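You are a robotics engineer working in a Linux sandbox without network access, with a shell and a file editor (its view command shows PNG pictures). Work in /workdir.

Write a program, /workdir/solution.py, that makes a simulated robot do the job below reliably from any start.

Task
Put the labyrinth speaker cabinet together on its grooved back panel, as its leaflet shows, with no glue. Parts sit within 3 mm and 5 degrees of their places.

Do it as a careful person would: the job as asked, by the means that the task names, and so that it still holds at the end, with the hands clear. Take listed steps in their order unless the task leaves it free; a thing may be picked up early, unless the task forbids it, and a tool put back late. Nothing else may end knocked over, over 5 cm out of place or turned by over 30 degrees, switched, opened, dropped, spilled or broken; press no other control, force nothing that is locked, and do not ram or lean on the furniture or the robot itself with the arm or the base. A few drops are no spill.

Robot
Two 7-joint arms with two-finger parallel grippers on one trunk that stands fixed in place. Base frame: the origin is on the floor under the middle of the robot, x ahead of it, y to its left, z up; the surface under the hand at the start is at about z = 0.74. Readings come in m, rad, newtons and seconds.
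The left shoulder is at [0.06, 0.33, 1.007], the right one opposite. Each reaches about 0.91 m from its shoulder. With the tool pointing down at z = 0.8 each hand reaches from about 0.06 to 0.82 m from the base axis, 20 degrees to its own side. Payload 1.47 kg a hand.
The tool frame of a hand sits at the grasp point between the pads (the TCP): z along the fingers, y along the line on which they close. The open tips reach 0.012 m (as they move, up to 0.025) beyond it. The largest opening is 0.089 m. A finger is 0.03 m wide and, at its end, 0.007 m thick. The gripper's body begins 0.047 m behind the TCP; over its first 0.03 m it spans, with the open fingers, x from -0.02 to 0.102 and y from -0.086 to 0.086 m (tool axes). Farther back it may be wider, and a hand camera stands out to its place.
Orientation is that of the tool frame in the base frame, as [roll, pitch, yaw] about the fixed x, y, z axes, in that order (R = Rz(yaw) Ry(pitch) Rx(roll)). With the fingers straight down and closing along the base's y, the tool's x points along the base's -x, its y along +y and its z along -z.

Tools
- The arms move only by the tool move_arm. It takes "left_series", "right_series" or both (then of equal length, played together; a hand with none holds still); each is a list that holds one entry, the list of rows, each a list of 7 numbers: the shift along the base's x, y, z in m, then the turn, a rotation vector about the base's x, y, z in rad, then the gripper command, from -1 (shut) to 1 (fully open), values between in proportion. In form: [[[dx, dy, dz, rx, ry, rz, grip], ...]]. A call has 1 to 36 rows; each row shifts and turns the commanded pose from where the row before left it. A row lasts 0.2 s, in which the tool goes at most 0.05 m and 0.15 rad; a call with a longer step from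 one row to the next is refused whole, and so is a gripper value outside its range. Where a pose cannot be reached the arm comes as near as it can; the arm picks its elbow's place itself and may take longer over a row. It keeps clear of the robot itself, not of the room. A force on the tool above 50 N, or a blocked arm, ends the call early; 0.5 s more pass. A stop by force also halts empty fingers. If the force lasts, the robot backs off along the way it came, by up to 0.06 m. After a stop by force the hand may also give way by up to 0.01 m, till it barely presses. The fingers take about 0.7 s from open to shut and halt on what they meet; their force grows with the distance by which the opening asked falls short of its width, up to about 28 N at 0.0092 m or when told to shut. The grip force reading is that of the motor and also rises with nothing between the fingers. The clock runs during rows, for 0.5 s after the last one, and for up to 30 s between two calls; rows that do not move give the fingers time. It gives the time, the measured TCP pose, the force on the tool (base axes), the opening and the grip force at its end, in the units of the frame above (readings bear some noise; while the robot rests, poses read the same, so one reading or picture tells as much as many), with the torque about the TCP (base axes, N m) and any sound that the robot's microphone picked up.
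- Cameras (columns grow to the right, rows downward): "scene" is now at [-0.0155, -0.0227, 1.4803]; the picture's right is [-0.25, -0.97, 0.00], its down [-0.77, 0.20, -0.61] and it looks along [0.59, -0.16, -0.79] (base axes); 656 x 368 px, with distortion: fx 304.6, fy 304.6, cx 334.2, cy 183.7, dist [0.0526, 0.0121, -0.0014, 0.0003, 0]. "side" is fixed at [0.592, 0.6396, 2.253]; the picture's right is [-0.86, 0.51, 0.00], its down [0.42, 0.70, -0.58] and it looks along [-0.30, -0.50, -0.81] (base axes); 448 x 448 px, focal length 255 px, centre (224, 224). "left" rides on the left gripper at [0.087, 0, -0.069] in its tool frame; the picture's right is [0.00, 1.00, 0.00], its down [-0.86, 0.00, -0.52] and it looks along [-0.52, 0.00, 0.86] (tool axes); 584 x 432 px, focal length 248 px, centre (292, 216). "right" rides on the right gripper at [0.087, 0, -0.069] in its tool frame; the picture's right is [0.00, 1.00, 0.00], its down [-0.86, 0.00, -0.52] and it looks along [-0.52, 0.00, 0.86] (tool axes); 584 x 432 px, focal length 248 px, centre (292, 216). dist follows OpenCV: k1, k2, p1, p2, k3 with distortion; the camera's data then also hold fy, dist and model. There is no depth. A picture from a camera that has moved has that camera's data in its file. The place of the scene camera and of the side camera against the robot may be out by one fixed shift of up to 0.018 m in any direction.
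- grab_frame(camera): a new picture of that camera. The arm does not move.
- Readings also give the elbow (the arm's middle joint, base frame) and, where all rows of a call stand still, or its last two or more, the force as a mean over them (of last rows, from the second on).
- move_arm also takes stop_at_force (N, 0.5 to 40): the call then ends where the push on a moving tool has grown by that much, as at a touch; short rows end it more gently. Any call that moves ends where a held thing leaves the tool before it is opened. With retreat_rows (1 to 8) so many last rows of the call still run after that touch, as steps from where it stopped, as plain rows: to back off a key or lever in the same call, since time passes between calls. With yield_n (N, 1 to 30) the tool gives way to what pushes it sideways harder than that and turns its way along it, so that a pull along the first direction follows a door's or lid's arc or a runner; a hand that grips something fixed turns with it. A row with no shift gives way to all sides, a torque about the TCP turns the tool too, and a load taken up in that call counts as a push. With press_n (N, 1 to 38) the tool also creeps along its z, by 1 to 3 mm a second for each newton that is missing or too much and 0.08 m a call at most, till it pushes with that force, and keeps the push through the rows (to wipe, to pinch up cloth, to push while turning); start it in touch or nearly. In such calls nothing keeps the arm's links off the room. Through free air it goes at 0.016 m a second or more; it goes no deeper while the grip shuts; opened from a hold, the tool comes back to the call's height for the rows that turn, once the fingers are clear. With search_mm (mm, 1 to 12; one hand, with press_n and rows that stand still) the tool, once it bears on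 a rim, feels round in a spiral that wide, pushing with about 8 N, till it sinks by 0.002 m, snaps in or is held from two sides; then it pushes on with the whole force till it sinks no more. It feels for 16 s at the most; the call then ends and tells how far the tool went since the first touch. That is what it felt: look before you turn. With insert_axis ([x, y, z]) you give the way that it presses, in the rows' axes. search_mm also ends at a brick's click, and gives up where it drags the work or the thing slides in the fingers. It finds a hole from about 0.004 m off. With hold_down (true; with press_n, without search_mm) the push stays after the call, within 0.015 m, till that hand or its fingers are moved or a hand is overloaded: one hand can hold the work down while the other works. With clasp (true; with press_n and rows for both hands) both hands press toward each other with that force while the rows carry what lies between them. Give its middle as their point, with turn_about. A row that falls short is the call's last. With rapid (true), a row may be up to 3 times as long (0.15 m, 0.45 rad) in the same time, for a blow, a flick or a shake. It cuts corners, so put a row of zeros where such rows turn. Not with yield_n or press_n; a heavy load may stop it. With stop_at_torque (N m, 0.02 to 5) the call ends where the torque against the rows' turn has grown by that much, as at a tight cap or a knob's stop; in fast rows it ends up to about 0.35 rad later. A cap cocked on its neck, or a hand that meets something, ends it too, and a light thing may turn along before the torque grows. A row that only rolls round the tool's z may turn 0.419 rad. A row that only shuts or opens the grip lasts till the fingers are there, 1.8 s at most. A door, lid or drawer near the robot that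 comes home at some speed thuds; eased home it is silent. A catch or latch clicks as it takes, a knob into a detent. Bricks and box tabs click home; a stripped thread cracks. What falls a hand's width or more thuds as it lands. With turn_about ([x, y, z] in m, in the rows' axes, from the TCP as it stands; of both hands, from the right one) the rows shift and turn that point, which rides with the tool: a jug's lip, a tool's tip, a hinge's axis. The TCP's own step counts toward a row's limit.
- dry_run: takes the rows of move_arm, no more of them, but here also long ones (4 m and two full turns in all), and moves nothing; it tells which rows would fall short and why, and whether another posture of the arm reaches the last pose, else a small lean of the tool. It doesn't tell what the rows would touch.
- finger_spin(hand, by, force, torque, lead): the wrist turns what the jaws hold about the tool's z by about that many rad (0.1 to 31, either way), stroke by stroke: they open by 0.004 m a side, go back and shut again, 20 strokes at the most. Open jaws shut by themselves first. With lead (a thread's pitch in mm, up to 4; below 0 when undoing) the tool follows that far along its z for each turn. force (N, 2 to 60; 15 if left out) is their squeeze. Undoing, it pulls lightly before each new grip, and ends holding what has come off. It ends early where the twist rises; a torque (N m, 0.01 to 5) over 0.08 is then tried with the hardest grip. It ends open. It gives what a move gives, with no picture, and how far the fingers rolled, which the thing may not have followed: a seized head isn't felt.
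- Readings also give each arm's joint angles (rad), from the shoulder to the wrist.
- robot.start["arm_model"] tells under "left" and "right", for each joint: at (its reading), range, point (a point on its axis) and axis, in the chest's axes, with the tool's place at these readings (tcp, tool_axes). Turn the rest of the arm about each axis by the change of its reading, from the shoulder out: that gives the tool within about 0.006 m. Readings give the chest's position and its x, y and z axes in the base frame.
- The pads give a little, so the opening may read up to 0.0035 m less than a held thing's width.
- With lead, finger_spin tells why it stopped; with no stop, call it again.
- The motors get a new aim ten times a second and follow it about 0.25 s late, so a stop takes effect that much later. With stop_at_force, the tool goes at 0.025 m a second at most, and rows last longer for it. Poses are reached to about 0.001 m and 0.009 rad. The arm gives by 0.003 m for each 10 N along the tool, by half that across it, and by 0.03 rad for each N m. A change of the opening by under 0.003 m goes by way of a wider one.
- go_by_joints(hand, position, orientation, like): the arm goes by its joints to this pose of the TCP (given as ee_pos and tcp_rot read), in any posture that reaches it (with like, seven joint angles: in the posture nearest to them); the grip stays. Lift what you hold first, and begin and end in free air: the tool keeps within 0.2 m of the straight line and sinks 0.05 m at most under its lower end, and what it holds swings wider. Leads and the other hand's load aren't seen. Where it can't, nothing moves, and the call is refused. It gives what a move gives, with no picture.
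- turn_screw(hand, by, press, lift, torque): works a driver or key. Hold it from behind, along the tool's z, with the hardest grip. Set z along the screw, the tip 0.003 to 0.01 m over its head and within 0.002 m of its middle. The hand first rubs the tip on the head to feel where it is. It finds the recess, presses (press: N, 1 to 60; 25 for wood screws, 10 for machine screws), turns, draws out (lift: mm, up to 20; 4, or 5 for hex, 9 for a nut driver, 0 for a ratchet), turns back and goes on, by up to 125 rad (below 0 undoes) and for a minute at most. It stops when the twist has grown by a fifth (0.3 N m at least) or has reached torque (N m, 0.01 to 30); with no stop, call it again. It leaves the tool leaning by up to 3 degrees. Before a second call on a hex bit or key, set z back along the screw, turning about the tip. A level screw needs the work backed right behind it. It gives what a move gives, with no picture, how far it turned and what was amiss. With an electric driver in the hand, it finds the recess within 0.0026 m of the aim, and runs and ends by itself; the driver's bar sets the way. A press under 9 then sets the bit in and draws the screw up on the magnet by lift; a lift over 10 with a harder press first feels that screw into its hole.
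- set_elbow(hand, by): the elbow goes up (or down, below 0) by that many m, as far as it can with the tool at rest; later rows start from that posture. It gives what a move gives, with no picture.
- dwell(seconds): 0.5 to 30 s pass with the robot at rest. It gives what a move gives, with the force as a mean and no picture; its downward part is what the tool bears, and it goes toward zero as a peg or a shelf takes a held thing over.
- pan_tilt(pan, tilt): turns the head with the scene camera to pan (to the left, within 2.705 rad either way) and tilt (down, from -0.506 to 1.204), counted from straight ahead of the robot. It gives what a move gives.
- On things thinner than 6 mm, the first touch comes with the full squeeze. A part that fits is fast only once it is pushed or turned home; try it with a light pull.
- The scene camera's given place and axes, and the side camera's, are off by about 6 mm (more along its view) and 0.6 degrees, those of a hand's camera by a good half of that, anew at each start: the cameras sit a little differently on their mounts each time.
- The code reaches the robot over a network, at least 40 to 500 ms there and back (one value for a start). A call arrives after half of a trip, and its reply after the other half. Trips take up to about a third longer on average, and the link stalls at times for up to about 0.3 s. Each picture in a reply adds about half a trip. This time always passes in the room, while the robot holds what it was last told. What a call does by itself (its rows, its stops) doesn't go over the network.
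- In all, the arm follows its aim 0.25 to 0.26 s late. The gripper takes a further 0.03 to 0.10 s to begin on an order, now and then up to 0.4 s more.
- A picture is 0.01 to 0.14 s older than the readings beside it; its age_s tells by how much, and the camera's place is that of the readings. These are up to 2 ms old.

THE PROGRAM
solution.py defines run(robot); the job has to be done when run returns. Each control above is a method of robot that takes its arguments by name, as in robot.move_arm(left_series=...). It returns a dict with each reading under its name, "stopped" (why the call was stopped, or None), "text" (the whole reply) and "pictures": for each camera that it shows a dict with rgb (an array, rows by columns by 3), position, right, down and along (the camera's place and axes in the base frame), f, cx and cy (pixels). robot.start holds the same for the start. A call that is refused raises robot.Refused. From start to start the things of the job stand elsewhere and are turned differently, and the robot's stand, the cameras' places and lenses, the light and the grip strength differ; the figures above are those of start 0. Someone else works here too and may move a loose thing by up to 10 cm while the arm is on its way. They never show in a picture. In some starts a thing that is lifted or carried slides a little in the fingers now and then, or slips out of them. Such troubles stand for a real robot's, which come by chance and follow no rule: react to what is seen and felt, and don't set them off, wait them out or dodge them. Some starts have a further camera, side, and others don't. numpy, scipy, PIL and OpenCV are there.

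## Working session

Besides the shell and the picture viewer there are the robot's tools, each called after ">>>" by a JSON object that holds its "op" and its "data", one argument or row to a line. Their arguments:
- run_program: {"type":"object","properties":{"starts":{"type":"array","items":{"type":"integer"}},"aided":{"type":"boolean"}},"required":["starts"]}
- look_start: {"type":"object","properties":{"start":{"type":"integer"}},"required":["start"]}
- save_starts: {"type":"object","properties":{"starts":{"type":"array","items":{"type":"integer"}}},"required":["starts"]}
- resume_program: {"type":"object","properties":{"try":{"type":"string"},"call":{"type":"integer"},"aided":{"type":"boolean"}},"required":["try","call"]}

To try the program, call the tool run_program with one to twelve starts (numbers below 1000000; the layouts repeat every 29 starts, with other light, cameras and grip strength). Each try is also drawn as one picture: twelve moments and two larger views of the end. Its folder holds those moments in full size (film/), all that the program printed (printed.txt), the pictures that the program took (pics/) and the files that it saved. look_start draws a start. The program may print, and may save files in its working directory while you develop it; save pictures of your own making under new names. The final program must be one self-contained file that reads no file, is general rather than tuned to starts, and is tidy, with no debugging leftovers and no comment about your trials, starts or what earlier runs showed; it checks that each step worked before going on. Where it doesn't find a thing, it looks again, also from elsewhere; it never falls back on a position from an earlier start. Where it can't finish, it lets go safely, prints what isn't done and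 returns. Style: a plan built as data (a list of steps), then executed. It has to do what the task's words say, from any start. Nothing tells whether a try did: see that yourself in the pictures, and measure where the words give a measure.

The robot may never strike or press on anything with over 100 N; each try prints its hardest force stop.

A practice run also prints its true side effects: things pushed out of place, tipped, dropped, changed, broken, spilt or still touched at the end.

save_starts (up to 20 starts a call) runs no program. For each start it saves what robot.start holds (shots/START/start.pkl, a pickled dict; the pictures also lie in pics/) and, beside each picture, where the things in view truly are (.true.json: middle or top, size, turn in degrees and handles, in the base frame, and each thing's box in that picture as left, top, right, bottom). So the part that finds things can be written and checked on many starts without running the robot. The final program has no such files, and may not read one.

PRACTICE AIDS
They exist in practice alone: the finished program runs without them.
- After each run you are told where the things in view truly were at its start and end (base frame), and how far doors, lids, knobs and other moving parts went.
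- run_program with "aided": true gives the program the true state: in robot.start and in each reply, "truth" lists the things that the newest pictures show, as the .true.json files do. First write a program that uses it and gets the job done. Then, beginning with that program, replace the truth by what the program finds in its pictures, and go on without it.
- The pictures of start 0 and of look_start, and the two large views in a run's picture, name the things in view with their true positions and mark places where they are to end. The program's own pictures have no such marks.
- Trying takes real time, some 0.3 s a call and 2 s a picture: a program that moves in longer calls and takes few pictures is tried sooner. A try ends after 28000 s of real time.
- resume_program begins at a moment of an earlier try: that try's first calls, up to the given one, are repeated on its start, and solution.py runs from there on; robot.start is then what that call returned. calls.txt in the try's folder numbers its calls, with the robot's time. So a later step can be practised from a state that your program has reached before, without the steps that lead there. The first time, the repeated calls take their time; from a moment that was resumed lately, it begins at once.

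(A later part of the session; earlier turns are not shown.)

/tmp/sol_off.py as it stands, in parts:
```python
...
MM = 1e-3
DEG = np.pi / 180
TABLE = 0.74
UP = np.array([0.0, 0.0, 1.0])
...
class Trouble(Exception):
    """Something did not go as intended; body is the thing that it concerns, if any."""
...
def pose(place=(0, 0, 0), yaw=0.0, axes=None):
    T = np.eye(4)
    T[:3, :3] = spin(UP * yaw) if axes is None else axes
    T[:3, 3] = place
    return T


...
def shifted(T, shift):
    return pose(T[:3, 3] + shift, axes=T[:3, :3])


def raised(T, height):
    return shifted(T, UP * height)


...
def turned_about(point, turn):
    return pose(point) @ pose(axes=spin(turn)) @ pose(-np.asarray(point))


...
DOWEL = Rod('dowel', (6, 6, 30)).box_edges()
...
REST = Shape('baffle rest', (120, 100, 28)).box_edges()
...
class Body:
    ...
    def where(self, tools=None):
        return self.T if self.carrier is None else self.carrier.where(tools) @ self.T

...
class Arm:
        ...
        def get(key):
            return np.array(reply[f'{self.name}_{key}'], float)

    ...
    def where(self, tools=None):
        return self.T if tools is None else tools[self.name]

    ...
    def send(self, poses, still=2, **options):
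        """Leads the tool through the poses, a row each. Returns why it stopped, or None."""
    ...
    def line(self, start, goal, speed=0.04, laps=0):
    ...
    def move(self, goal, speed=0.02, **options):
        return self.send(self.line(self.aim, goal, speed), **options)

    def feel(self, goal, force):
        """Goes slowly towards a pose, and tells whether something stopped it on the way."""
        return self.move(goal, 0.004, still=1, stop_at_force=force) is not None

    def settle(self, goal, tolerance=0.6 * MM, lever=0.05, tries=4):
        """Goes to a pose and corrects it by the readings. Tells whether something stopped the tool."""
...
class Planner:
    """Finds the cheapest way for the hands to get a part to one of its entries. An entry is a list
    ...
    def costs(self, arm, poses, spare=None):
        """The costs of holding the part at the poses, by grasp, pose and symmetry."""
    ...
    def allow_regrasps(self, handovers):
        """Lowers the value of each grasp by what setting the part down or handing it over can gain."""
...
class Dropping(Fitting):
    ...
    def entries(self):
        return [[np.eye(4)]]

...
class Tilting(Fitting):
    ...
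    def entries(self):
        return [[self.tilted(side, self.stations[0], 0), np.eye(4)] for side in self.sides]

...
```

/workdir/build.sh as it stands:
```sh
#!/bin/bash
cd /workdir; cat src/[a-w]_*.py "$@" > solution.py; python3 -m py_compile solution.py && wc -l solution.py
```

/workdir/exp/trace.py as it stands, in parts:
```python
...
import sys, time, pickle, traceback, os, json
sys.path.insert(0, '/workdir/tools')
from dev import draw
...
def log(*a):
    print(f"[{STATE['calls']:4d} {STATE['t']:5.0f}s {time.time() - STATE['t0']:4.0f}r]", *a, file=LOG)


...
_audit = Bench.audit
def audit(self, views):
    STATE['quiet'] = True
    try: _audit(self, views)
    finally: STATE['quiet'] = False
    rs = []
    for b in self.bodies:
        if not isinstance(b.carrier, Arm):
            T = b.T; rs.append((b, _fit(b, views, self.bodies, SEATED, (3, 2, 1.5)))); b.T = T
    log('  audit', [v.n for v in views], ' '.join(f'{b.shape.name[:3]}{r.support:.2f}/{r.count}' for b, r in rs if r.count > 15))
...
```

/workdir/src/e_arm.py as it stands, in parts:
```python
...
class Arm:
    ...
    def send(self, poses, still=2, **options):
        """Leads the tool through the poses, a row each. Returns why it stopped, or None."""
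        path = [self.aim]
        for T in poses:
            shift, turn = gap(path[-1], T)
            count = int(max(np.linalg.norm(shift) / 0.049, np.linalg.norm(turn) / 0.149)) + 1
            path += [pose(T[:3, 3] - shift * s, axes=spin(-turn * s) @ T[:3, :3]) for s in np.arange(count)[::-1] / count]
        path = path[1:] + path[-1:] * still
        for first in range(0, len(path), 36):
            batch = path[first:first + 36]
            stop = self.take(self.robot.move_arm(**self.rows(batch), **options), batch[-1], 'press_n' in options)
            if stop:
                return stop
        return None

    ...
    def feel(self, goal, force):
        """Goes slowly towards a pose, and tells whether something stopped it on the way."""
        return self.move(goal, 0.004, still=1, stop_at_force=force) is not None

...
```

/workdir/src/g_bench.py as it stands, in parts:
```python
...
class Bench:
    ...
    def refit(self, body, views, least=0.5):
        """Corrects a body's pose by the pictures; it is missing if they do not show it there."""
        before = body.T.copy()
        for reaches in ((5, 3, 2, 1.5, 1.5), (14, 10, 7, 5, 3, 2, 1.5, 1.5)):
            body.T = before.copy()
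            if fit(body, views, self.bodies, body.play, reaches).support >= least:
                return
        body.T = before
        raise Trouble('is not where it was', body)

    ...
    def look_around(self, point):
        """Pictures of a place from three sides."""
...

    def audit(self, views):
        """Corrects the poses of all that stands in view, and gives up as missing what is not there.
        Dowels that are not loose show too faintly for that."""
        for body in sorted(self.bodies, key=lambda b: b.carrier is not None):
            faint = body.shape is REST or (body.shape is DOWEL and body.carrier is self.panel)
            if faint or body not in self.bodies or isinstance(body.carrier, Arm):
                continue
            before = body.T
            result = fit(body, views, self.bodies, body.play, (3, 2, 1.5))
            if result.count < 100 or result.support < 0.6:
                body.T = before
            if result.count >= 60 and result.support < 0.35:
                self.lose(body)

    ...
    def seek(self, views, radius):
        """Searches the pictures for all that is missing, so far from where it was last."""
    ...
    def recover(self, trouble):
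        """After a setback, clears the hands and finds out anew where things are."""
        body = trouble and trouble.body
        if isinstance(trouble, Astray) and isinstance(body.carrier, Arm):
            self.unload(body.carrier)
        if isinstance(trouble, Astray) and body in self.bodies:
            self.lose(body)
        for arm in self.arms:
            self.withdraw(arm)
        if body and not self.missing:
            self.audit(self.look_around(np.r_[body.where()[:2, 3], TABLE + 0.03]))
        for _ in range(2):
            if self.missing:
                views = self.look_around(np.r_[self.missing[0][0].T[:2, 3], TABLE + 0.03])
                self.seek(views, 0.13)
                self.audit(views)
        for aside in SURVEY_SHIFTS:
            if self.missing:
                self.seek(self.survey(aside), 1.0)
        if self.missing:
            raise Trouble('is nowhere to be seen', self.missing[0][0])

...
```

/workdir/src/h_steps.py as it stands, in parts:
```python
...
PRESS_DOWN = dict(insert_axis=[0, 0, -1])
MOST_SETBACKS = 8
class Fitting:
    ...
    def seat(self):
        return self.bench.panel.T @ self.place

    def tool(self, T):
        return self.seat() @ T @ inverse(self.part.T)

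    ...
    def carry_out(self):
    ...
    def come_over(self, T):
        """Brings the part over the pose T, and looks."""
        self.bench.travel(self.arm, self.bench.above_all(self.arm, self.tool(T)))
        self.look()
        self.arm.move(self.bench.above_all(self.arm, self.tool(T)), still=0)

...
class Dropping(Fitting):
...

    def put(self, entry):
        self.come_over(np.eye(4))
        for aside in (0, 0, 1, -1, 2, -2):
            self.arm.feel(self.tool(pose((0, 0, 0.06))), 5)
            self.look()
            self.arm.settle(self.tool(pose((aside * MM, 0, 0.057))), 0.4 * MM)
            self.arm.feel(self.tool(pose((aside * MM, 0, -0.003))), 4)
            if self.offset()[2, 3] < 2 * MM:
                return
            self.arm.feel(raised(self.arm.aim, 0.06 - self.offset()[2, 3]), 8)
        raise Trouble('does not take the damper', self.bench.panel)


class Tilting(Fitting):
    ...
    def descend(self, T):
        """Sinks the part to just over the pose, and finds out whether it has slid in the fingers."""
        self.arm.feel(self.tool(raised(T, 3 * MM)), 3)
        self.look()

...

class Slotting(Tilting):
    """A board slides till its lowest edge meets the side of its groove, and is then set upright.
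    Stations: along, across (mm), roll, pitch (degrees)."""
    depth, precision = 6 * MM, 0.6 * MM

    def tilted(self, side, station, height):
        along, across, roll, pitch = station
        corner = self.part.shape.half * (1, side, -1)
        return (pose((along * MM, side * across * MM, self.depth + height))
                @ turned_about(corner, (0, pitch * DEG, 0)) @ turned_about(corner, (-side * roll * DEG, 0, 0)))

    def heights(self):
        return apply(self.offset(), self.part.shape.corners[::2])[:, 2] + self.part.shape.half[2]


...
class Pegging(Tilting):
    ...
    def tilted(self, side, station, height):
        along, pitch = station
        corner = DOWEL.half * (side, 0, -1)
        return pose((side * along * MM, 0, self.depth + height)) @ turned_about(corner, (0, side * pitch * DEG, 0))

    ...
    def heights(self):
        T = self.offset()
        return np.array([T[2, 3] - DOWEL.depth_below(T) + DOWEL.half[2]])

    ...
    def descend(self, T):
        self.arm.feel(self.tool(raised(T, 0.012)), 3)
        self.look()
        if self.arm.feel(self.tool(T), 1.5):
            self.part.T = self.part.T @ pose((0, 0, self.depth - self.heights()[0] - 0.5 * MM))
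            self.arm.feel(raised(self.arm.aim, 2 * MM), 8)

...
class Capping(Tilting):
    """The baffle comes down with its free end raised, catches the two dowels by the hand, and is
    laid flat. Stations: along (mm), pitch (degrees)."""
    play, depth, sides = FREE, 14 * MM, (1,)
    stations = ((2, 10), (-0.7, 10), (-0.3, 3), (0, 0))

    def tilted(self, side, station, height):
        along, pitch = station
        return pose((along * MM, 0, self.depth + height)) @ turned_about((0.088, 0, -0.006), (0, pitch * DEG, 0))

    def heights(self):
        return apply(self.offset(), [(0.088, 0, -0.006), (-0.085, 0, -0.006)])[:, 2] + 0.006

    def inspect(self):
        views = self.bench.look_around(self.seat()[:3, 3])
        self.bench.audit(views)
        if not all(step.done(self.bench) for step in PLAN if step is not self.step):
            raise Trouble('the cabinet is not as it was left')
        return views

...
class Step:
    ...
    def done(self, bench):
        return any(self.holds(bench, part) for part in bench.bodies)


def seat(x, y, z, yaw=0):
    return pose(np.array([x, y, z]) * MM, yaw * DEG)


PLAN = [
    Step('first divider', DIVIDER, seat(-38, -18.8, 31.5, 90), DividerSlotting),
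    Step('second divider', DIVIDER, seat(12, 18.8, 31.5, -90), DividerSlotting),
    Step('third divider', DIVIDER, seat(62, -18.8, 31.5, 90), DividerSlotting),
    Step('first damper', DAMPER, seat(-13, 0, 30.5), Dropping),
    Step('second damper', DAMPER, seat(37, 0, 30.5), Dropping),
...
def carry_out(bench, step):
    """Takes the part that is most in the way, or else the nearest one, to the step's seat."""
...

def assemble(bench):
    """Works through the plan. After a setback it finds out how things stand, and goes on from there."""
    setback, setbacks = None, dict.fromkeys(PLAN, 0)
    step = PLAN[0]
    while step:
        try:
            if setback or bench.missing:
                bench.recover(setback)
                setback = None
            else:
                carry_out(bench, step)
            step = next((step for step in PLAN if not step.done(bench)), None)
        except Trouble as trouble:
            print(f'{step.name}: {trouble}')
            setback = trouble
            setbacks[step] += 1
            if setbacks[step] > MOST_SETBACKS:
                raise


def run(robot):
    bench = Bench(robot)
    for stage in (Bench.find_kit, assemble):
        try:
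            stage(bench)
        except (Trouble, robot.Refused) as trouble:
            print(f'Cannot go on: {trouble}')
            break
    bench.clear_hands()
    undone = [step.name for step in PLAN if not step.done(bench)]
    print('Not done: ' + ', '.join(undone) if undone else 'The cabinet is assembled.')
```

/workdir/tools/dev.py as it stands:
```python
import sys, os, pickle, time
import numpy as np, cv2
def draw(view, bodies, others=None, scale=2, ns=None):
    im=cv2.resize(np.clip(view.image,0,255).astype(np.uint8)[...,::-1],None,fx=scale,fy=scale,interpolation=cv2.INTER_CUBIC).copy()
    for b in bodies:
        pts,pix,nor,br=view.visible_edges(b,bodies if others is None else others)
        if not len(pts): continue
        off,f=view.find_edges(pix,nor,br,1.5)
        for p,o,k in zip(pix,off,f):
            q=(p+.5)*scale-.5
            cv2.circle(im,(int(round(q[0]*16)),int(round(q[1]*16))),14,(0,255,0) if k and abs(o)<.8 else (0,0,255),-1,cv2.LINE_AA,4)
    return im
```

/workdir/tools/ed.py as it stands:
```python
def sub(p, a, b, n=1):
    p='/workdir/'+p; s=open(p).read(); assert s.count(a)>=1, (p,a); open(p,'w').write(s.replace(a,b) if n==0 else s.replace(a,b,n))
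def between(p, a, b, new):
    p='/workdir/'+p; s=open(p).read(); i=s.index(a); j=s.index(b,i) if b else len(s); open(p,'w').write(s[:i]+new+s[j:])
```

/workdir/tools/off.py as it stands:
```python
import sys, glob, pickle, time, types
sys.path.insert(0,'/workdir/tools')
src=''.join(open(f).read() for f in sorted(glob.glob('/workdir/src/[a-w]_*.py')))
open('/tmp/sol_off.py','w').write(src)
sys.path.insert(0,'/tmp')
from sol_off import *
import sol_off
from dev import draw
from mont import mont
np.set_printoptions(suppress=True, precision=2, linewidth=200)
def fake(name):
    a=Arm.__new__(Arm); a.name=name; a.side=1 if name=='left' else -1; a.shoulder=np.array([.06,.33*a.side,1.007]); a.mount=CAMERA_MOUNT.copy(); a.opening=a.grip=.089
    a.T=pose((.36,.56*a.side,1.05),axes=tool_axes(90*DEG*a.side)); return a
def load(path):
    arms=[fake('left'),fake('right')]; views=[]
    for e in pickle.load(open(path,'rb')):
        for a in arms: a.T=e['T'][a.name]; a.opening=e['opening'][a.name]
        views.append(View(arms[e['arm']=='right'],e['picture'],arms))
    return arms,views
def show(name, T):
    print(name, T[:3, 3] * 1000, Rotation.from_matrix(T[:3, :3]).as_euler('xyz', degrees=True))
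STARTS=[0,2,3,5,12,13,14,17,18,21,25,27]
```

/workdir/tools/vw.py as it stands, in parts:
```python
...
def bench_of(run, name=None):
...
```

```bash
cd /workdir; for r in 32 33 34 36; do sed -n '/STEP baffle/,$p' runs/021_start$r/log.txt | grep -E "hold |move_arm|SEATED|pick" | sed -E 's/ +/ /g; s/stopped in row ([0-9]+) \((left|right) hand\): the force on the tool changed[^]]*/touch/; s/move_arm //; s/stop_at_force/saf/; s/^\[[^]]*\]//' | cut -c1-130 | tail -9; echo; done
```

```text
 right {'saf': 1.5} [ 5.2 0.8 29.1] [-0.1 10.2 -0.1] F [ 0.1 -0.1 -2.3] op 20.6 ['touch] 
 right {'press_n': 4} [ 0.7 0.3 14.4] [-0.1 0.5 0.1] F [ 0.1 -0.4 1.4] op 20.6 [] 
 hold baffle v[73] moved [0. 0. 0.] [-0. -0.1 -0. ] sup 0.91
 right {'saf': 1.5} [ 5.4 1.1 29.2] [ 0.3 10.4 -0.2] F [-0.4 0.5 -2.2] op 20.6 ['touch] 
 right {'press_n': 4} [ 0.6 0.7 12.7] [-0.1 0.7 -0.3] F [ 0.3 -0.2 1.5] op 20.6 [] 
 hold baffle v[74] moved [0. 0. 0.] [ 0.1 1. -0. ] sup 0.91
 right {'press_n': 4} [-1.6 -0.1 1. ] [0.2 0.6 0.1] F [-0.7 1.1 0.7] op 20.6 [] 
 right {'press_n': 9} [-1.4 -0.6 0.7] [0.2 0.5 0.1] F [-1.7 -0.7 6.2] op 20.6 [] 
 SEATED [-0.1 -0.1 0.4] [-0.1 -0.1 -0. ]

 hold baffle v[70] moved [0.9 0.1 0. ] [-0.4 -0.3 0. ] sup 0.91
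 hold baffle v[71] moved [ 0. -0. -0.] [-0. 0.1 0. ] sup 0.93
 right {'saf': 1.5} [ 5. -0.7 28.6] [-0.2 10. -0.2] F [-0.2 0. -2.2] op 20.8 ['touch] 
 right {'press_n': 4} [ 0.2 0.2 13. ] [ 0.3 0.2 -0.2] F [-0.1 -0.2 1.9] op 20.8 [] 
 hold baffle v[72] moved [ 0.1 -0. -0. ] [-0. -0.5 -0. ] sup 0.93
 right {'saf': 1.5} [ 4.1 -1.4 28. ] [0.2 9.9 0. ] F [-0.7 -0.3 -1.9] op 20.8 ['touch] 
 right {'press_n': 4} [-0.3 -1.3 1.7] [-0.1 0.8 0. ] F [-0.1 0.1 1.3] op 20.8 [] 
 right {'press_n': 9} [-0.2 -1.4 1.5] [-0.1 0.7 -0.1] F [-1.5 -1.1 6. ] op 20.8 [] 
 SEATED [ 0. -0. 0.7] [0. 0.1 0. ]

 left {'saf': 1.5} [ 5.1 0.1 28.5] [-0.1 10.1 -0. ] F [-0.2 0.4 -1.2] op 20.7 ['touch] 
 left {'press_n': 4} [ 0.3 -0.4 14.1] [-0.2 0.2 0.1] F [-0.1 -0.1 1.6] op 20.7 [] 
 hold baffle v[75] moved [-0. 0. 0.] [-0. -0. 0.] sup 0.90
 left {'saf': 1.5} [ 4.2 0. 27.9] [ 0.1 10.1 -0.1] F [ 0.1 -0.2 -2.1] op 20.7 ['touch] 
 left {'press_n': 4} [-0.1 0.4 12.1] [ 0.5 0.5 -0.1] F [-0.2 -0.3 1.7] op 20.7 [] 
 hold baffle v[76] moved [-0.1 -0. -0. ] [ 0.1 -0.8 0. ] sup 0.90
 left {'press_n': 4} [-1.7 0.3 1.1] [ 0.1 0.7 -0. ] F [0. 0.8 1.3] op 20.7 [] 
 left {'press_n': 9} [-1.7 -0.2 0.8] [ 0.1 0.5 -0. ] F [-1.2 1.4 5.7] op 20.7 [] 
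 SEATED [ 0. -0. 0.6] [-0. 0.1 0. ]

 pick baffle right at [ 548.5 -374.2 774. ] [ -0. -0. -64.7] grasp [109.4 0. 7.9] [180. 0. 90.] spare 0.17 wrist -0.6
 hold baffle v[69] moved [-0.1 0. -0. ] [-0.3 -0.2 -0. ] sup 0.86
 hold baffle v[70] moved [ 0.1 0. -0. ] [ 0. 0.3 -0. ] sup 0.87
 right {'press_n': 4} [-0. 0.2 1.1] [ 0.1 0.3 -0.1] F [-0.4 -0.4 1.2] op 20.8 [] 
 right {'press_n': 9} [-0.4 1. 0.9] [ 0.1 0.3 -0.1] F [-2.1 -1.5 5.9] op 20.8 [] 
 SEATED [-0. -0. 0.5] [ 0. 0. -0.]
```

```bash
cd /workdir; cat > tools/stat.py <<'E'
import sys,glob,re,collections
tot=collections.defaultdict(list)
for d in sorted(sum([glob.glob(f'/workdir/runs/{p}*') for p in sys.argv[1:]],[])):
    step=None;n=0
    for l in open(d+'/log.txt'):
        if 'STEP' in l:
            s=l.split('STEP ')[1].strip()
            if s!=step: n=0
            step=s
        if "'press_n': 4" in l or ('damper' in str(step) and "'stop_at_force': 4" in l): n+=1
        if 'SEATED' in l:
            v=[float(x) for x in re.findall(r'-?\d+\.\d*',l.split('SEATED')[1])]
            tot[step.split(' ',1)[-1]].append((n,max(map(abs,v[:3])),max(map(abs,v[3:]))))
for k,v in tot.items(): print(k,'tries',''.join(str(min(a[0],9)) for a in v),'max shift',max(a[1] for a in v),'max turn',max(a[2] for a in v))
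E
python3 tools/stat.py 021; grep -h "hold " runs/021*/log.txt | awk '{for(i=1;i<=NF;i++) if($i=="sup") print $(i+1)}' | sort | uniq -c | head -12 | tr '\n' ';'; grep -h "hold " runs/021*/log.txt | grep -E "moved \[[^]]*[ -][3-9]\.[0-9]? *\]" | sed -E 's/ +/ /g' | cut -c1-120
```

```text
divider tries 1111111111111111111111111 max shift 0.6 max turn 0.2
damper tries 1111111111111111 max shift 1.2 max turn 0.8
short wall tries 1111111111111111 max shift 0.5 max turn 0.1
long wall tries 1111121112111111 max shift 0.5 max turn 0.1
dowel tries 11111111111111111111111 max shift 0.7 max turn 0.0
baffle tries 93231 max shift 0.7 max turn 0.2
      1 0.16;      1 0.61;      2 0.62;      2 0.63;      1 0.64;      1 0.68;      2 0.69;      1 0.70;      1 0.71;      1 0.72;      2 0.73;      4 0.74;[ 918 1663s 2015r] hold baffle v[138] moved [0.5 0. 7.3] [-0.6 -1. 0.1] sup 0.79
[ 92 177s 223r] hold divider v[22] moved [ 0.2 -0.1 9. ] [ 0. 1.2 -0. ] sup 0.94
[ 120 224s 302r] hold divider v[26] moved [-0.3 0.1 6. ] [0. 0. 0.1] sup 0.91
[ 215 378s 444r] hold short wall v[40] moved [-0. 0.1 6. ] [ 0. -0.1 -0. ] sup 0.89
[ 273 465s 536r] hold long wall v[48] moved [1. 0.1 3. ] [0. 1.7 0.1] sup 0.85
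```

```bash
cd /workdir; grep -E "STEP|LOSE|SEATED|FALLEN" runs/021_start30/log.txt | sed -E 's/ +/ /g' | cut -c1-150 | tail -12
python3 - <<'E'
import sys; sys.path.insert(0,'/workdir/tools')
from ed import *
between('src/h_steps.py','    def put(self, entry):\n        arm, side = self.arm, self.sides[entry]','class Slotting','''    def press(self, poses, force=4, still=3):
        """Leads the part through the poses, all at its present height, while pushing it down."""
        tools = [self.tool(T) for T in poses]
        path = [T for a, b in zip([self.arm.aim] + tools, tools) for T in self.arm.line(a, b, 0.005) + [b] * 2]
        self.arm.send(path, still, press_n=force, **PRESS_DOWN)

    def sunk(self):
        return self.depth - self.heights().min()

    def work_in(self, target):
        self.arm.aim = self.tool(target(self.stations[0], -self.sunk()))
        self.press([target(station, -self.sunk()) for station in self.stations[1:]])
        return self.sunk() > 3 * MM

    def put(self, entry):
        arm, side = self.arm, self.sides[entry]
        route = self.before + self.stations[:1]
        self.come_over(self.tilted(side, route[0], 6 * MM))
        arm.move(self.tool(self.tilted(side, route[0], 0.016)), still=0)
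        for aside in self.asides:
            def target(station, height):
                return shifted(self.tilted(side, station, height), np.r_[aside, 0] * MM)

            self.descend(target(route[0], 2 * MM))
            for station in route:
                if arm.settle(self.tool(target(station, 2 * MM)), self.precision, 1.3 * self.part.shape.half.max()):
                    raise Trouble(f'is not clear for the {self.part.shape.name}', self.bench.panel)
            arm.feel(self.tool(target(self.stations[0], -5 * MM)), 1.5)
            if self.work_in(target):
                self.press([], 9, 10)
                if self.heights().mean() < self.enough:
                    return
            arm.feel(raised(arm.aim, max(self.sunk(), 0) + 6 * MM), 12)
        raise Trouble(f'does not take the {self.part.shape.name}', self.bench.panel)


''')
E
cat > exp/cap.py <<'E'

def _cap_put(self, entry):
    arm, side = self.arm, 1
    self.come_over(self.tilted(side, self.stations[0], 6 * MM))
    arm.move(self.tool(self.tilted(side, self.stations[0], 0.016)), still=0)
    def target(station, height): return self.tilted(side, station, height)
    def say(w): log('   ', w, self.heights() * 1e3, 'tq', (self.seat()[:3, :3].T @ arm.torque) * 10)
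    for trial in range(6):
        self.descend(target(self.stations[0], 2 * MM))
        arm.settle(self.tool(target(self.stations[0], 2 * MM)), self.precision, 0.15)
        arm.feel(self.tool(target(self.stations[0], -5 * MM)), 1.5)
        for y in (0, 0, 1, -1, 0):
            self.press([shifted(target((a, 10), -self.sunk()), (0, y * MM, 0)) for a in (1.5, -0.5)], 4, 2); say('A')
            if self.sunk() > 2.5 * MM: break
        self.press([target((0, 5), -self.sunk())], 4, 4); say('B')
        for yaw in (0, 0, 0.5, -0.5, 0.9, -0.9):
            self.press([turned_about((0.085, 0, 0), UP * yaw * DEG) @ target((0, 2), -self.sunk())], 4, 3); say('C')
            if self.heights()[0] < 3 * MM: break
        self.press([target((0, 0), -self.sunk())], 4, 3); say('D')
        self.press([], 9, 8); say('E')
        arm.feel(raised(arm.aim, max(self.sunk(), 0) + 8 * MM), 12)
    raise KeyboardInterrupt
Capping.put = _cap_put
E
./build.sh exp/trace.py exp/cap.py; echo /workdir/runs/021_start29/state_0453_13.pkl > exp/resume.txt
```

```text
[ 361 620s 719r] STEP second dowel
[ 370 654s 754r] STEP second dowel
[ 379 670s 773r] STEP second dowel
[ 388 686s 790r] STEP second dowel
[ 397 702s 807r] LOSE divider [ 423.4 -131.2 779. ] [ 0. 0. -42.6]
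[ 406 716s 824r] FALLEN divider v[74, 75, 76] from [ 423.4 -131.2 779. ] [ 0. 0. -42.6] -> [ 418.8 -135.8 778.9] [ -2.1 -0.5 137. ] 4s Fit(count=250, 
[ 406 716s 825r] STEP third divider
[ 434 766s 879r] SEATED [-0.2 -0.3 -0. ] [ 0. -0.1 0. ]
[ 434 766s 879r] STEP second dowel
[ 445 790s 900r] STEP second dowel
[ 454 806s 919r] STEP second dowel
[ 463 823s 934r] STEP second dowel
1996 solution.py
```

>>> {"op": "resume_program", "data": {
  "try": "021_start29",
  "call": 453
}}

```text
start 29: the program ran to its end; ended at 847 s after 0 calls; force stops 0; side effects: none; picture: runs/022_start29/film.png
truly, at the start (base frame, m): grooved back panel middle [0.498, -0.093, 0.747], turned -26.0 degrees; long wall middle [0.781, 0.288, 0.778], turned -68.0 degrees; long wall middle [0.744, 0.274, 0.778], turned -68.0 degrees; short wall middle [0.706, 0.259, 0.778], turned -68.0 degrees; short wall middle [0.669, 0.244, 0.778], turned -68.0 degrees; walnut divider middle [0.632, 0.229, 0.778], turned -68.0 degrees; walnut divider middle [0.595, 0.215, 0.778], turned -68.0 degrees; walnut divider middle [0.558, 0.2, 0.778], turned -68.0 degrees; foam damper middle [0.735, 0.003, 0.763], turned 159.0 degrees; foam damper middle [0.514, 0.1, 0.763], turned -142.0 degrees; short dowel middle [0.756, -0.167, 0.764], turned -106.0 degrees; short dowel middle [0.746, -0.202, 0.764], turned -106.0 degrees; short dowel middle [0.735, -0.236, 0.764], turned -106.0 degrees; short dowel middle [0.725, -0.271, 0.764], turned -106.0 degrees; bamboo baffle middle [0.589, -0.308, 0.774], turned -84.0 degrees; blue terminal pack middle [0.48, -0.705, 0.75], turned -3.0 degrees
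truly, at the end (base frame, m): grooved back panel middle [0.499, -0.093, 0.747], turned -26.0 degrees; long wall middle [0.529, -0.03, 0.779], turned -26.0 degrees; long wall middle [0.469, -0.155, 0.779], turned -26.0 degrees; short wall middle [0.597, -0.141, 0.779], turned -116.0 degrees; short wall middle [0.401, -0.046, 0.779], turned -116.0 degrees; walnut divider middle [0.547, -0.137, 0.779], turned 64.0 degrees; walnut divider middle [0.518, -0.082, 0.779], turned 64.0 degrees; walnut divider middle [0.457, -0.093, 0.779], turned 64.0 degrees; foam damper middle [0.532, -0.11, 0.778], turned 154.0 degrees; foam damper middle [0.488, -0.086, 0.778], turned 154.0 degrees; short dowel middle [0.452, 0.007, 0.808], turned -176.0 degrees; short dowel middle [0.605, -0.068, 0.808], turned 178.0 degrees; short dowel middle [0.545, -0.193, 0.808], turned 78.0 degrees; short dowel middle [0.393, -0.118, 0.808], turned -11.0 degrees; bamboo baffle middle [0.561, -0.335, 0.774], turned -150.0 degrees; black banana plug middle [0.53, 0.605, 0.746], turned -90.0 degrees
ut
    return _carry_out(bench, step)
  File "solution.py", line 1782, in carry_out
    part = min(loose, key=lambda b: (not isinstance(b.carrier, Arm), b.carrier is not bench.panel,
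                                     not b.sightings, b.where()[0, 3]))
ValueError: min() iterable argument is empty
```

```bash
cd /workdir; python3 - <<'E'
import sys; sys.path.insert(0,'/workdir/tools')
from ed import *
between('src/h_steps.py','def assemble(bench):','def run(','''def undone(bench):
    return [step for step in PLAN if not step.done(bench)]


def assemble(bench):
    """Works through the plan. After a setback it finds out how things stand, and goes on from there."""
    setback, setbacks = None, dict.fromkeys(PLAN, 0)
    while setback or undone(bench):
        step = (undone(bench) or PLAN[-1:])[0]
        try:
            if setback or bench.missing:
                bench.recover(setback)
                setback = None
            else:
                carry_out(bench, step)
        except Trouble as trouble:
            print(f'{step.name}: {trouble}')
            setback = trouble
            setbacks[step] += 1
            if setbacks[step] > MOST_SETBACKS:
                raise


''')
sub('src/h_steps.py','''    undone = [step.name for step in PLAN if not step.done(bench)]
    print('Not done: ' + ', '.join(undone) if undone else 'The cabinet is assembled.')''','''    names = ', '.join(step.name for step in undone(bench))
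    print(f'Not done: {names}' if names else 'The cabinet is assembled.')''')
sub('src/h_steps.py','''        views = self.bench.look_around(self.seat()[:3, 3])
        self.bench.audit(views)
        if not all(step.done(self.bench) for step in PLAN if step is not self.step):''','''        middle = self.seat()[:3, 3]
        views = self.bench.look_around(middle)
        self.bench.audit(views, middle)
        if set(undone(self.bench)) - {self.step}:''')
between('src/g_bench.py','    def audit(self, views):','            before = body.T\n            result','''    def audit(self, views, point):
        """Corrects the poses of all that stands near the point, and gives up as missing what is not there."""
        for body in sorted(self.bodies, key=lambda b: b.carrier is not None):
            faint = body.shape is REST or (body.shape is DOWEL and body.carrier is self.panel)
            far = np.linalg.norm((body.where()[:3, 3] - point)[:2]) > 0.16
            if faint or far or body not in self.bodies or isinstance(body.carrier, Arm):
                continue
''')
sub('src/g_bench.py','''            self.audit(self.look_around(np.r_[body.where()[:2, 3], TABLE + 0.03]))
''','''            point = np.r_[body.where()[:2, 3], TABLE + 0.03]
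            self.audit(self.look_around(point), point)
''')
sub('src/g_bench.py','''                views = self.look_around(np.r_[self.missing[0][0].T[:2, 3], TABLE + 0.03])
                self.seek(views, 0.13)
                self.audit(views)
''','''                point = np.r_[self.missing[0][0].T[:2, 3], TABLE + 0.03]
                views = self.look_around(point)
                self.seek(views, 0.13)
                self.audit(views, point)
''')
sub('exp/trace.py','def audit(self, views):','def audit(self, views, point):')
sub('exp/trace.py','_audit(self, views)','_audit(self, views, point)')
E
./build.sh exp/trace.py exp/cap.py
```

```text
2002 solution.py
```

>>> {"op": "resume_program", "data": {
  "try": "021_start29",
  "call": 453
}}

```text
start 29: the program ran to its end; ended at 1073 s after 120 calls; force stops 0; side effects: lb baffle is still touched; picture: runs/023_start29/film.png
truly, at the start (base frame, m): grooved back panel middle [0.498, -0.093, 0.747], turned -26.0 degrees; long wall middle [0.781, 0.288, 0.778], turned -68.0 degrees; long wall middle [0.744, 0.274, 0.778], turned -68.0 degrees; short wall middle [0.706, 0.259, 0.778], turned -68.0 degrees; short wall middle [0.669, 0.244, 0.778], turned -68.0 degrees; walnut divider middle [0.632, 0.229, 0.778], turned -68.0 degrees; walnut divider middle [0.595, 0.215, 0.778], turned -68.0 degrees; walnut divider middle [0.558, 0.2, 0.778], turned -68.0 degrees; foam damper middle [0.735, 0.003, 0.763], turned 159.0 degrees; foam damper middle [0.514, 0.1, 0.763], turned -142.0 degrees; short dowel middle [0.756, -0.167, 0.764], turned -106.0 degrees; short dowel middle [0.746, -0.202, 0.764], turned -106.0 degrees; short dowel middle [0.735, -0.236, 0.764], turned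 -106.0 degrees; short dowel middle [0.725, -0.271, 0.764], turned -106.0 degrees; bamboo baffle middle [0.589, -0.308, 0.774], turned -84.0 degrees; blue terminal pack middle [0.48, -0.705, 0.75], turned -3.0 degrees
truly, at the end (base frame, m): grooved back panel middle [0.499, -0.093, 0.747], turned -26.0 degrees; long wall middle [0.529, -0.031, 0.779], turned -26.0 degrees; long wall middle [0.469, -0.155, 0.779], turned -26.0 degrees; short wall middle [0.597, -0.14, 0.779], turned -116.0 degrees; short wall middle [0.401, -0.046, 0.779], turned -116.0 degrees; walnut divider middle [0.547, -0.136, 0.779], turned 64.0 degrees; walnut divider middle [0.457, -0.093, 0.779], turned 64.0 degrees; foam damper middle [0.532, -0.11, 0.778], turned 154.0 degrees; foam damper middle [0.488, -0.086, 0.778], turned 154.0 degrees; bamboo baffle middle [0.499, -0.094, 0.83], turned -26.0 degrees; dowel block middle [0.74, -0.22, 0.75], turned -106.0 degrees; panel rest middle [0.588, -0.303, 0.754], turned -84.0 degrees; black banana plug middle [0.53, 0.605, 0.746], turned -90.0 degrees; blue banana plug middle [0.53, 0.565, 0.746], turned -90.0 degrees; black banana plug middle [0.53, 0.645, 0.746], turned -90.0 degrees; blue banana plug middle [0.53, 0.525, 0.746], turned -90.0 degrees
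", line 1787, in carry_out
    step.fitting(bench, part, step).carry_out()
    ~~~~~~~~~~~~~~~~~~~~~~~~~~~~~~~~~~~~~~~~~^^
  File "solution.py", line 1526, in carry_out
    self.put(entry)
    ~~~~~~~~^^^^^^^
  File "solution.py", line 2001, in _cap_put
    raise KeyboardInterrupt
KeyboardInterrupt
```

```bash
cd /workdir; cat > tools/cap.sh <<'E'
grep -E "hold |move_arm| [A-Z] \[" /workdir/runs/$1/log.txt | sed -E 's/ +/ /g; s/\[.stopped.*//; s/move_arm (left|right) //; s/stop_at_force/saf/; s/^\[[^]]*\]//; s/op [0-9.]+ ?(\[\])?//; s/\{.press_n.: /{/' | awk '/^ [A-Z] \[/{print $0 prev; prev=""; next} /saf|hold/{print; next} {prev=$0}' | cut -c1-150
E
bash tools/cap.sh 023_start29 | head -70
```

```text
 holds 21.0 F [ 0.3 0.5 -0.1] q [-0. 0.2 -0.1 2.5 0. 0.5 0.9]
 hold baffle v[5] moved [ 0.6 -0.2 6. ] [0.6 0.1 0.1] sup 0.88
 hold baffle v[6] moved [ 0.1 -0.1 0. ] [ 0. -0.1 0.1] sup 0.89
 {'saf': 1.5} [ 4.4 -0.2 28.7] [-0. 10. -0.1] F [-0.2 0.3 -2.1] 
 A [12.5 43.3] tq [ 0.6 -1.9 0.4] {4} [ 2.3 0.3 28. ] [ 0. 10.3 -0.1] F [0.2 0. 1.9]  
 A [12.4 42. ] tq [ 0.3 -1.4 0.4] {4} [ 2. 0.2 27.4] [ 0.1 9.9 -0. ] F [ 0.1 -0. 1.2]  
 A [12. 42.3] tq [ 2.4 -1.6 0.2] {4} [ 1.9 1.3 27.3] [ 0.3 10.1 0.1] F [-0.1 -0.2 0.7]  
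 A [ 9.5 39.1] tq [ 0.1 -3.2 0.3] {4} [ 1.1 -1.2 24.5] [-0.3 9.9 -0. ] F [ 0.1 0.2 -1.1]  
 B [ 1.6 16.8] tq [-0.2 -3.3 0.4] {4} [1.6 0.6 9.3] [-0.2 5. -0.1] F [-0.3 -0.3 0.7]  
 C [0.1 6.3] tq [-1.7 -2.7 -0.3] {4} [-0.2 -0.1 3.3] [-0.2 2.1 -0.1] F [0.5 0.7 1.1]  
 D [-0.4 1.6] tq [-0.7 1.7 -2. ] {4} [-0.4 -0.3 0.6] [0.2 0.7 0. ] F [0.6 0.7 0.9]  
 E [-0.6 1.1] tq [-1.2 2.3 -1.6] {9} [-0.3 -0.4 0.3] [0.2 0.6 0.1] F [-1.5 -0.3 5.8]  
 hold baffle v[7] moved [-0. -0. -0.] [-0.2 -0.1 -0. ] sup 0.90
 {'saf': 1.5} [ 5.6 0.8 28.5] [-0. 10.2 -0.2] F [-0.5 0.7 -0.8] 
 A [ 8.3 38.6] tq [-0.7 -3. 0.1] {4} [ 2.3 0.5 23.6] [-0. 10.1 -0.2] F [ 0.4 0.1 -1.3]  
 B [ 1.9 16.5] tq [ 0. -3.9 -0.2] {4} [ 1.2 -0.4 9.3] [0. 4.9 0.2] F [ 0.1 -0.5 1.8]  
 C [0.6 6.3] tq [ 0.1 -2.8 0. ] {4} [-0.7 0.1 3.5] [0.1 1.9 0. ] F [-0.3 0.4 1. ]  
 D [0.3 3.5] tq [0.4 0.8 0.1] {4} [-0. 0.2 1.9] [-0.1 1.1 0. ] F [-0.7 0.3 1.4]  
 E [0.1 3. ] tq [0.1 0.6 0.4] {9} [-0.1 0.3 1.6] [-0.1 1. 0. ] F [-2.4 -0.6 5.8]  
 hold baffle v[8] moved [-0. -0. -0.] [-0. 0.1 0. ] sup 0.90
 {'saf': 1.5} [ 4.4 0.1 28.2] [-0. 9.9 0.1] F [ 0.6 0.8 -2.2] 
 A [12.4 42.6] tq [-0.5 -1.6 -0.1] {4} [ 2.1 -0.4 27.6] [-0.1 10.1 0.1] F [ 0.3 -0.1 2.1]  
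 A [12. 41.9] tq [-2.2 -2.4 0.7] {4} [ 1.3 -0.7 27.1] [-0.4 9.9 0.2] F [ 0.5 -0.1 0.6]  
 A [11. 40.5] tq [ 0.1 -3.2 0.1] {4} [ 2.1 1.9 25.9] [ 0.6 9.8 -0.3] F [-0. -0.2 -0.1]  
 B [ 2.1 17.6] tq [ 0.8 -1.9 0.1] {4} [ 1. 0.9 10. ] [0.2 5.1 0. ] F [ 0.1 -0.4 1.2]  
 C [ 1.9 10.8] tq [ 1.2 2.5 -0.5] {4} [-0.6 -0.2 6.5] [-0. 2.9 -0.2] F [0.5 0.2 1.1]  
 D [2.6 3.6] tq [ 2.2 3.4 -0.6] {4} [ 0.3 -0.4 3.1] [0.1 0.4 0.1] F [0. 0.1 1.6]  
 E [1.9 3.2] tq [-0.8 5. 0.3] {9} [0.6 0.8 2.5] [-0.3 0.4 -0. ] F [-1. -0.3 5.4]  
 hold baffle v[9] moved [-0.1 -0. 0. ] [0. 2.5 0. ] sup 0.88
 {'saf': 1.5} [ 5. -0.9 28.5] [-0.2 9.8 0.2] F [-0.3 -0.6 -2.1] 
 A [10. 39.9] tq [ 0. -3.2 -0.5] {4} [ 1.1 -0.3 25.1] [0.2 9.9 0.2] F [ 0.7 -0.1 -0.8]  
 B [ 7.4 22.9] tq [ 1.1 -3. 0. ] {4} [ 1.4 1. 15.2] [ 0.1 5.1 -0.2] F [0.3 0.3 2. ]  
 C [ 6. 12.5] tq [-0. -1.3 -0.9] {4} [ 0.2 -0.5 9.3] [0.1 2.1 0.1] F [-0.4 0. 1.8]  
 C [ 6. 12.5] tq [ 0.3 -0.9 -0.2] {4} [ 0.1 -0.5 9.3] [0.1 2.1 0.1] F [-0.4 -0. 1.1]  
 C [ 5.9 11.5] tq [ 1.3 -0.8 0.1] {4} [ 0.2 -0.2 8.8] [-0.1 1.9 0.1] F [-0.7 -0.1 1.4]  
 C [ 5.6 11.4] tq [ 0.9 -2.3 0.3] {4} [0.5 1. 8.6] [-0.1 1.9 -0.3] F [-1.1 -0.3 1.7]  
 C [ 5.6 11.4] tq [ 0.7 -2.6 -1.6] {4} [ 0.5 -0.4 8.6] [-0.1 1.9 0.4] F [1. 0.1 1.2]  
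 C [ 6. 12.5] tq [-1.2 -3.1 -0.4] {4} [ 0.1 -0.4 9.3] [-0. 2.1 -0.2] F [0.1 0.4 1.3]  
 D [5.2 6.7] tq [-0.9 1.9 0.3] {4} [-0.5 0.1 5.9] [ 0.1 0.5 -0.2] F [ 0.4 -0.3 1.6]  
 E [5.1 6.6] tq [-1. 1.1 0.4] {9} [-0.4 0.2 5.8] [ 0.1 0.5 -0.2] F [-1.6 -1. 5.8]  
 hold baffle v[10] moved [ 0.3 -0. 6. ] [-0.4 -0.1 -0. ] sup 0.89
 {'saf': 1.5} [ 5.3 1.5 28.5] [-0.1 10. -0.5] F [-0.3 -0.2 -1.5] 
 A [12.2 43. ] tq [-2.4 -1.9 0.4] {4} [ 1.4 -0.5 27.7] [-0.2 10.3 0.1] F [ 0.4 -0.2 1. ]  
 A [11.6 41.9] tq [-3.1 -1.7 -0.2] {4} [ 2. -0.6 26.9] [-0.3 10.1 -0. ] F [-0. 0.2 1.2]  
 A [11.5 40.3] tq [-2.2 -1.7 -0.1] {4} [ 1.9 1.2 26.1] [-0. 9.6 0.1] F [-0.1 -0.2 1.4]  
 A [ 4.1 33.6] tq [-0.6 -3.2 0.2] {4} [ 2.4 -0.6 19. ] [0.8 9.8 0.2] F [-0.3 -0.1 1.1]  
 B [ 2. 17.9] tq [ 1.6 -3.8 -0.4] {4} [ 0.5 0.5 10.1] [ 0.3 5.3 -0.3] F [ 0.8 -0.7 1. ]  
 C [0.5 6.8] tq [ 1.5 -0.8 0.2] {4} [-0.3 -0.1 3.7] [-0.2 2.1 0. ] F [-1. -0.2 1.2]  
 D [-0.2 1. ] tq [-0.6 1.4 -0.3] {4} [-0.2 -0.6 0.4] [-0.4 0.4 -0.1] F [0.1 0.3 0.9]  
 E [-0.3 0.6] tq [-0.9 1.4 0.1] {9} [-0.1 -0.6 0.2] [-0.4 0.3 0. ] F [-1.5 -0.7 5.9]  
 hold baffle v[11] moved [-0. -0. -0.] [-0.1 0.2 0. ] sup 0.90
 {'saf': 1.5} [ 4.5 0.1 28.3] [-0.2 10.1 -0.1] F [-0.6 -0.1 -1.9] 
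 A [ 8.8 38.4] tq [-0.2 -3. 0. ] {4} [ 1.8 0.1 23.8] [0.4 9.9 0. ] F [-0.2 0.1 -1.5]  
 B [ 2. 16.7] tq [ 0.6 -3.8 0.1] {4} [0.9 0.9 9.4] [-0.1 4.9 -0.1] F [0.2 0.2 0.9]  
 C [0.9 8.3] tq [ 0.5 -3.4 -0.2] {4} [ 0.1 -0.1 4.7] [-0. 2.5 -0.1] F [0.1 0.1 1.1]  
 D [0. 1.8] tq [-0.4 1.1 -1.3] {4} [-0.6 -0.7 0.9] [-0.2 0.6 0.1] F [-0.5 0.9 0.8]  
 E [-0. 1.2] tq [-0.9 0.9 -0.5] {9} [-0.4 -0.7 0.6] [-0.2 0.4 0.2] F [-1.9 -0.5 5.8]  
```

```bash
cd /workdir; python3 - <<'E'
import sys; sys.path.insert(0,'/workdir/tools')
from ed import *
sub('src/h_steps.py','''    stations = ((2, 10), (-0.7, 10), (-0.3, 3), (0, 0))
''','''    stations = ((2, 10), (0, 0))
    # For each end, its stations and the height (mm) under which its dowels have entered.
    ends = ((((1.5, 10), (-0.8, 10)), 11), (((0, 5), (0, 2)), 9))
    shakes = ((0, 0), (0.7, -0.2), (-0.7, 0.2), (0, 0.5), (0, -0.5), (1, 0.3), (-1, -0.3))
''')
sub('src/h_steps.py','''    def inspect(self):
''','''    def work_in(self, target):
        """Shakes one end after the other, across (mm) and round (degrees), till it sinks."""
        for end, (stations, entered) in enumerate(self.ends):
            for across, yaw in self.shakes:
                shake = pose((0, across * MM, 0)) @ turned_about((0.085, 0, 0), UP * yaw * DEG)
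                self.press([shake @ target(station, -self.sunk()) for station in stations])
                if self.heights()[end] < entered * MM:
                    break
            else:
                return False
        return super().work_in(target)

    def inspect(self):
''')
sub('src/h_steps.py','''        self.arm.aim = self.tool(target(self.stations[0], -self.sunk()))
        self.press([target(station''','''        self.press([target(station''')
E
cat exp/p1.py | head -30; ls runs/021_start35/state* runs/021_start30/state* runs/021_start31/state* | xargs -n1 basename | tr '\n' ' '; grep -E "FALLEN" runs/021_start31/log.txt | sed -E 's/ +/ /g' | cut -c1-200
```

```text
import sys; sys.path.insert(0,'/workdir/tools')
from vw import *
b=bench_of('015_start1'); part=b.bodies[-1]; show('part',part.T)
step=PLAN[1]; f=step.fitting(b,part,step)
P=Planner(b,part,[[f.seat()@T for T in e] for e in f.entries()]); t=time.time(); P.allow_regrasps(True); print(time.time()-t)
for arm in b.arms:
    c=P.costs(arm,[part.where()])[:,0].min(1)
    print(arm.name); 
    for i,g in enumerate(P.grasps):
        if g.width>.03 or np.isfinite(c[i]): print(i,g.T[:3,3]*1000,g.T[:3,2],round(g.width,3),c[i],P.value[arm][i],len(P.meetings[arm][i]))
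state_0054_0.pkl state_0081_1.pkl state_0107_2.pkl state_0135_3.pkl state_0159_4.pkl state_0183_5.pkl state_0208_6.pkl state_0231_7.pkl state_0262_8.pkl state_0312_9.pkl state_0342_10.pkl state_0361_10.pkl state_0370_10.pkl state_0379_10.pkl state_0388_10.pkl state_0406_2.pkl state_0434_10.pkl state_0445_10.pkl state_0454_10.pkl state_0463_10.pkl state_0465_14.pkl state_0055_0.pkl state_0084_1.pkl state_0109_2.pkl state_0133_3.pkl state_0159_4.pkl state_0201_5.pkl state_0231_6.pkl state_0260_7.pkl state_0294_8.pkl state_0313_8.pkl state_0368_9.pkl state_0402_10.pkl state_0434_11.pkl state_0529_11.pkl state_0595_11.pkl state_0604_11.pkl state_0614_11.pkl state_0623_11.pkl state_0632_11.pkl state_0641_11.pkl state_0650_11.pkl state_0652_14.pkl state_0057_0.pkl state_0081_1.pkl state_0109_2.pkl state_0134_3.pkl state_0160_4.pkl state_0182_5.pkl state_0213_6.pkl state_0238_7.pkl state_0268_8.pkl state_0300_9.pkl state_0321_9.pkl state_0330_9.pkl state_0339_9.pkl state_0348_9.pkl state_0357_9.pkl state_0366_9.pkl state_0375_9.pkl state_0384_9.pkl state_0386_14.pkl [ 313 524s 602r] FALLEN long wall v[52, 53, 54] from [656.3 187.8 861.3] [ -0.5 -0.1 -69.7] -> [676.1 210.3 778.3] [180. 0.1 111. ] 2s Fit(count=674, support=np.float64(0.9554896142433235), merit=np.f
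[ 563 947s 1154r] FALLEN dowel v[81, 82, 83] from [ 659.2 -165.6 808. ] [ 0. -0. -88.9] -> False 21s False
[ 572 980s 1199r] FALLEN dowel v[84, 85, 86] from [ 659.2 -165.6 808. ] [ 0. -0. -88.9] -> False 19s False
[ 595 1030s 1400r] FALLEN dowel v[87, 88, 89, 90, 91, 92] from [ 659.2 -165.6 808. ] [ 0. -0. -88.9] -> [858.6 -99.7 755.3] [ -7.8 -8.8 169.6] 161s Fit(count=174, support=np.float64(0.4885057471264368
```

```bash
cd /workdir; cat > exp/p2.py <<'E'
import sys; sys.path.insert(0,'/workdir/tools')
from vw import *
b=bench_of(sys.argv[1],sys.argv[2]); part=b.bodies[-1]; show('part',part.T)
step=PLAN[int(sys.argv[2].split('_')[2][:-4])]; f=step.fitting(b,part,step)
P=Planner(b,part,[[f.seat()@T for T in e] for e in f.entries()]); t=time.time(); P.allow_regrasps(True); print(time.time()-t)
for arm in b.arms:
    c=P.costs(arm,[part.where()])[:,0].min(1)
    print(arm.name); 
    for i,g in enumerate(P.grasps):
        if i%2==0 or np.isfinite(c[i]): print(i,g.T[:3,3]*1000,g.T[:3,2],round(g.width,3),'pick',round(c[i],1),'direct',round(P.direct[arm][i].min(),1),'stand',round(P.standing[arm][i].min(),1),'value',round(P.value[arm][i],1),len(P.meetings[arm][i]), min([m[0] for m in P.meetings[arm][i]],default=None))
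E
python3 exp/p2.py 021_start35 state_0321_9.pkl
```

```text
part [ 425.34 -112.58  740.81] [91.99 -9.34 79.06]
2.0482659339904785
left
0 [ 0.    0.   27.17] [ 0.  0. -1.] 0.006 pick inf direct 0.1 stand inf value 0.1 24 3.258067766939006
2 [ 3.78  0.   26.77] [-0.21  0.   -0.98] 0.006 pick inf direct 0.0 stand inf value 0.0 24 3.1033750812259298
4 [-3.78  0.   26.77] [ 0.21  0.   -0.98] 0.006 pick inf direct 0.0 stand inf value 0.0 23 3.103375081225929
6 [ 7.39  0.   25.6 ] [-0.41  0.   -0.91] 0.006 pick inf direct 0.2 stand inf value 0.2 6 3.3518921940994546
8 [-7.39  0.   25.6 ] [ 0.41  0.   -0.91] 0.006 pick inf direct 0.2 stand inf value 0.2 6 3.3518921940994533
10 [22.17  0.   19.  ] [-1.  0.  0.] 0.006 pick inf direct inf stand 1.5 value 15.3 32 3.1340677669390056
12 [22.17  0.    0.  ] [-1.  0.  0.] 0.006 pick inf direct inf stand 1.5 value 25.6 16 3.300734433605672
14 [21.4  0.   0. ] [-1.  0.  0.] 0.03 pick inf direct inf stand 1.5 value 25.6 16 3.3007344336056716
right
0 [ 0.    0.   27.17] [ 0.  0. -1.] 0.006 pick inf direct 0.1 stand inf value 0.1 24 3.258067766939006
2 [ 3.78  0.   26.77] [-0.21  0.   -0.98] 0.006 pick inf direct 0.0 stand inf value 0.0 24 3.1033750812259298
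4 [-3.78  0.   26.77] [ 0.21  0.   -0.98] 0.006 pick inf direct 0.0 stand inf value 0.0 23 3.103375081225929
6 [ 7.39  0.   25.6 ] [-0.41  0.   -0.91] 0.006 pick inf direct 0.2 stand inf value 0.2 6 3.3518921940994533
8 [-7.39  0.   25.6 ] [ 0.41  0.   -0.91] 0.006 pick inf direct 0.2 stand inf value 0.2 6 3.3518921940994533
10 [22.17  0.   19.  ] [-1.  0.  0.] 0.006 pick inf direct inf stand 1.5 value 15.3 32 3.1340677669390056
12 [22.17  0.    0.  ] [-1.  0.  0.] 0.006 pick inf direct inf stand 1.5 value 25.6 16 3.300734433605672
14 [21.4  0.   0. ] [-1.  0.  0.] 0.03 pick inf direct inf stand 1.5 value 25.6 16 3.3007344336056716
```

```bash
cd /workdir; cat > tools/moved.py <<'E'
import sys,glob,json,pickle,re,numpy as np
NAMES={'back panel':'grooved back panel','baffle':'bamboo baffle','damper':'foam damper','rack':'panel rack','dowel block':'dowel block'}
for d in sorted(sum([glob.glob(f'/workdir/runs/{p}*') for p in sys.argv[1:]],[])):
    k=int(d.split('start')[1])%29; fs=sorted(glob.glob(d+'/state_*_0.pkl'))
    if not fs: continue
    things=[t for f in glob.glob(f'/workdir/shots/{k}/pics/*.true.json') for t in json.load(open(f))['things']]
    out=[]
    for n,T,c in pickle.load(open(fs[0],'rb'))['bodies']:
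        ds=[np.linalg.norm(T[:2,3]-t['centre'][:2]) for t in things if t['name']==NAMES.get(n)]
        if ds and min(ds)>0.003: out.append(f'{n} {min(ds)*1e3:.0f}')
    print(d.split('/')[-1],out)
E
python3 tools/moved.py 021 015 012; grep -h "r14" runs/021*/log.txt | sed -E 's/ +/ /g' | cut -c1-150 | head
```

```text
015_start0 []
015_start1 []
015_start4 []
015_start6 []
021_start29 []
021_start30 []
021_start31 []
021_start32 []
021_start33 []
021_start34 []
021_start35 []
021_start36 []
[ 424 748s 856r] fit back panel v[79] r14 sup 0.51/561 moved [0.1 1. 0. ] [-0. 0. 0.3] -> [ 477.5 -100.6 747.5] [ -0. -0. -132.3]
```

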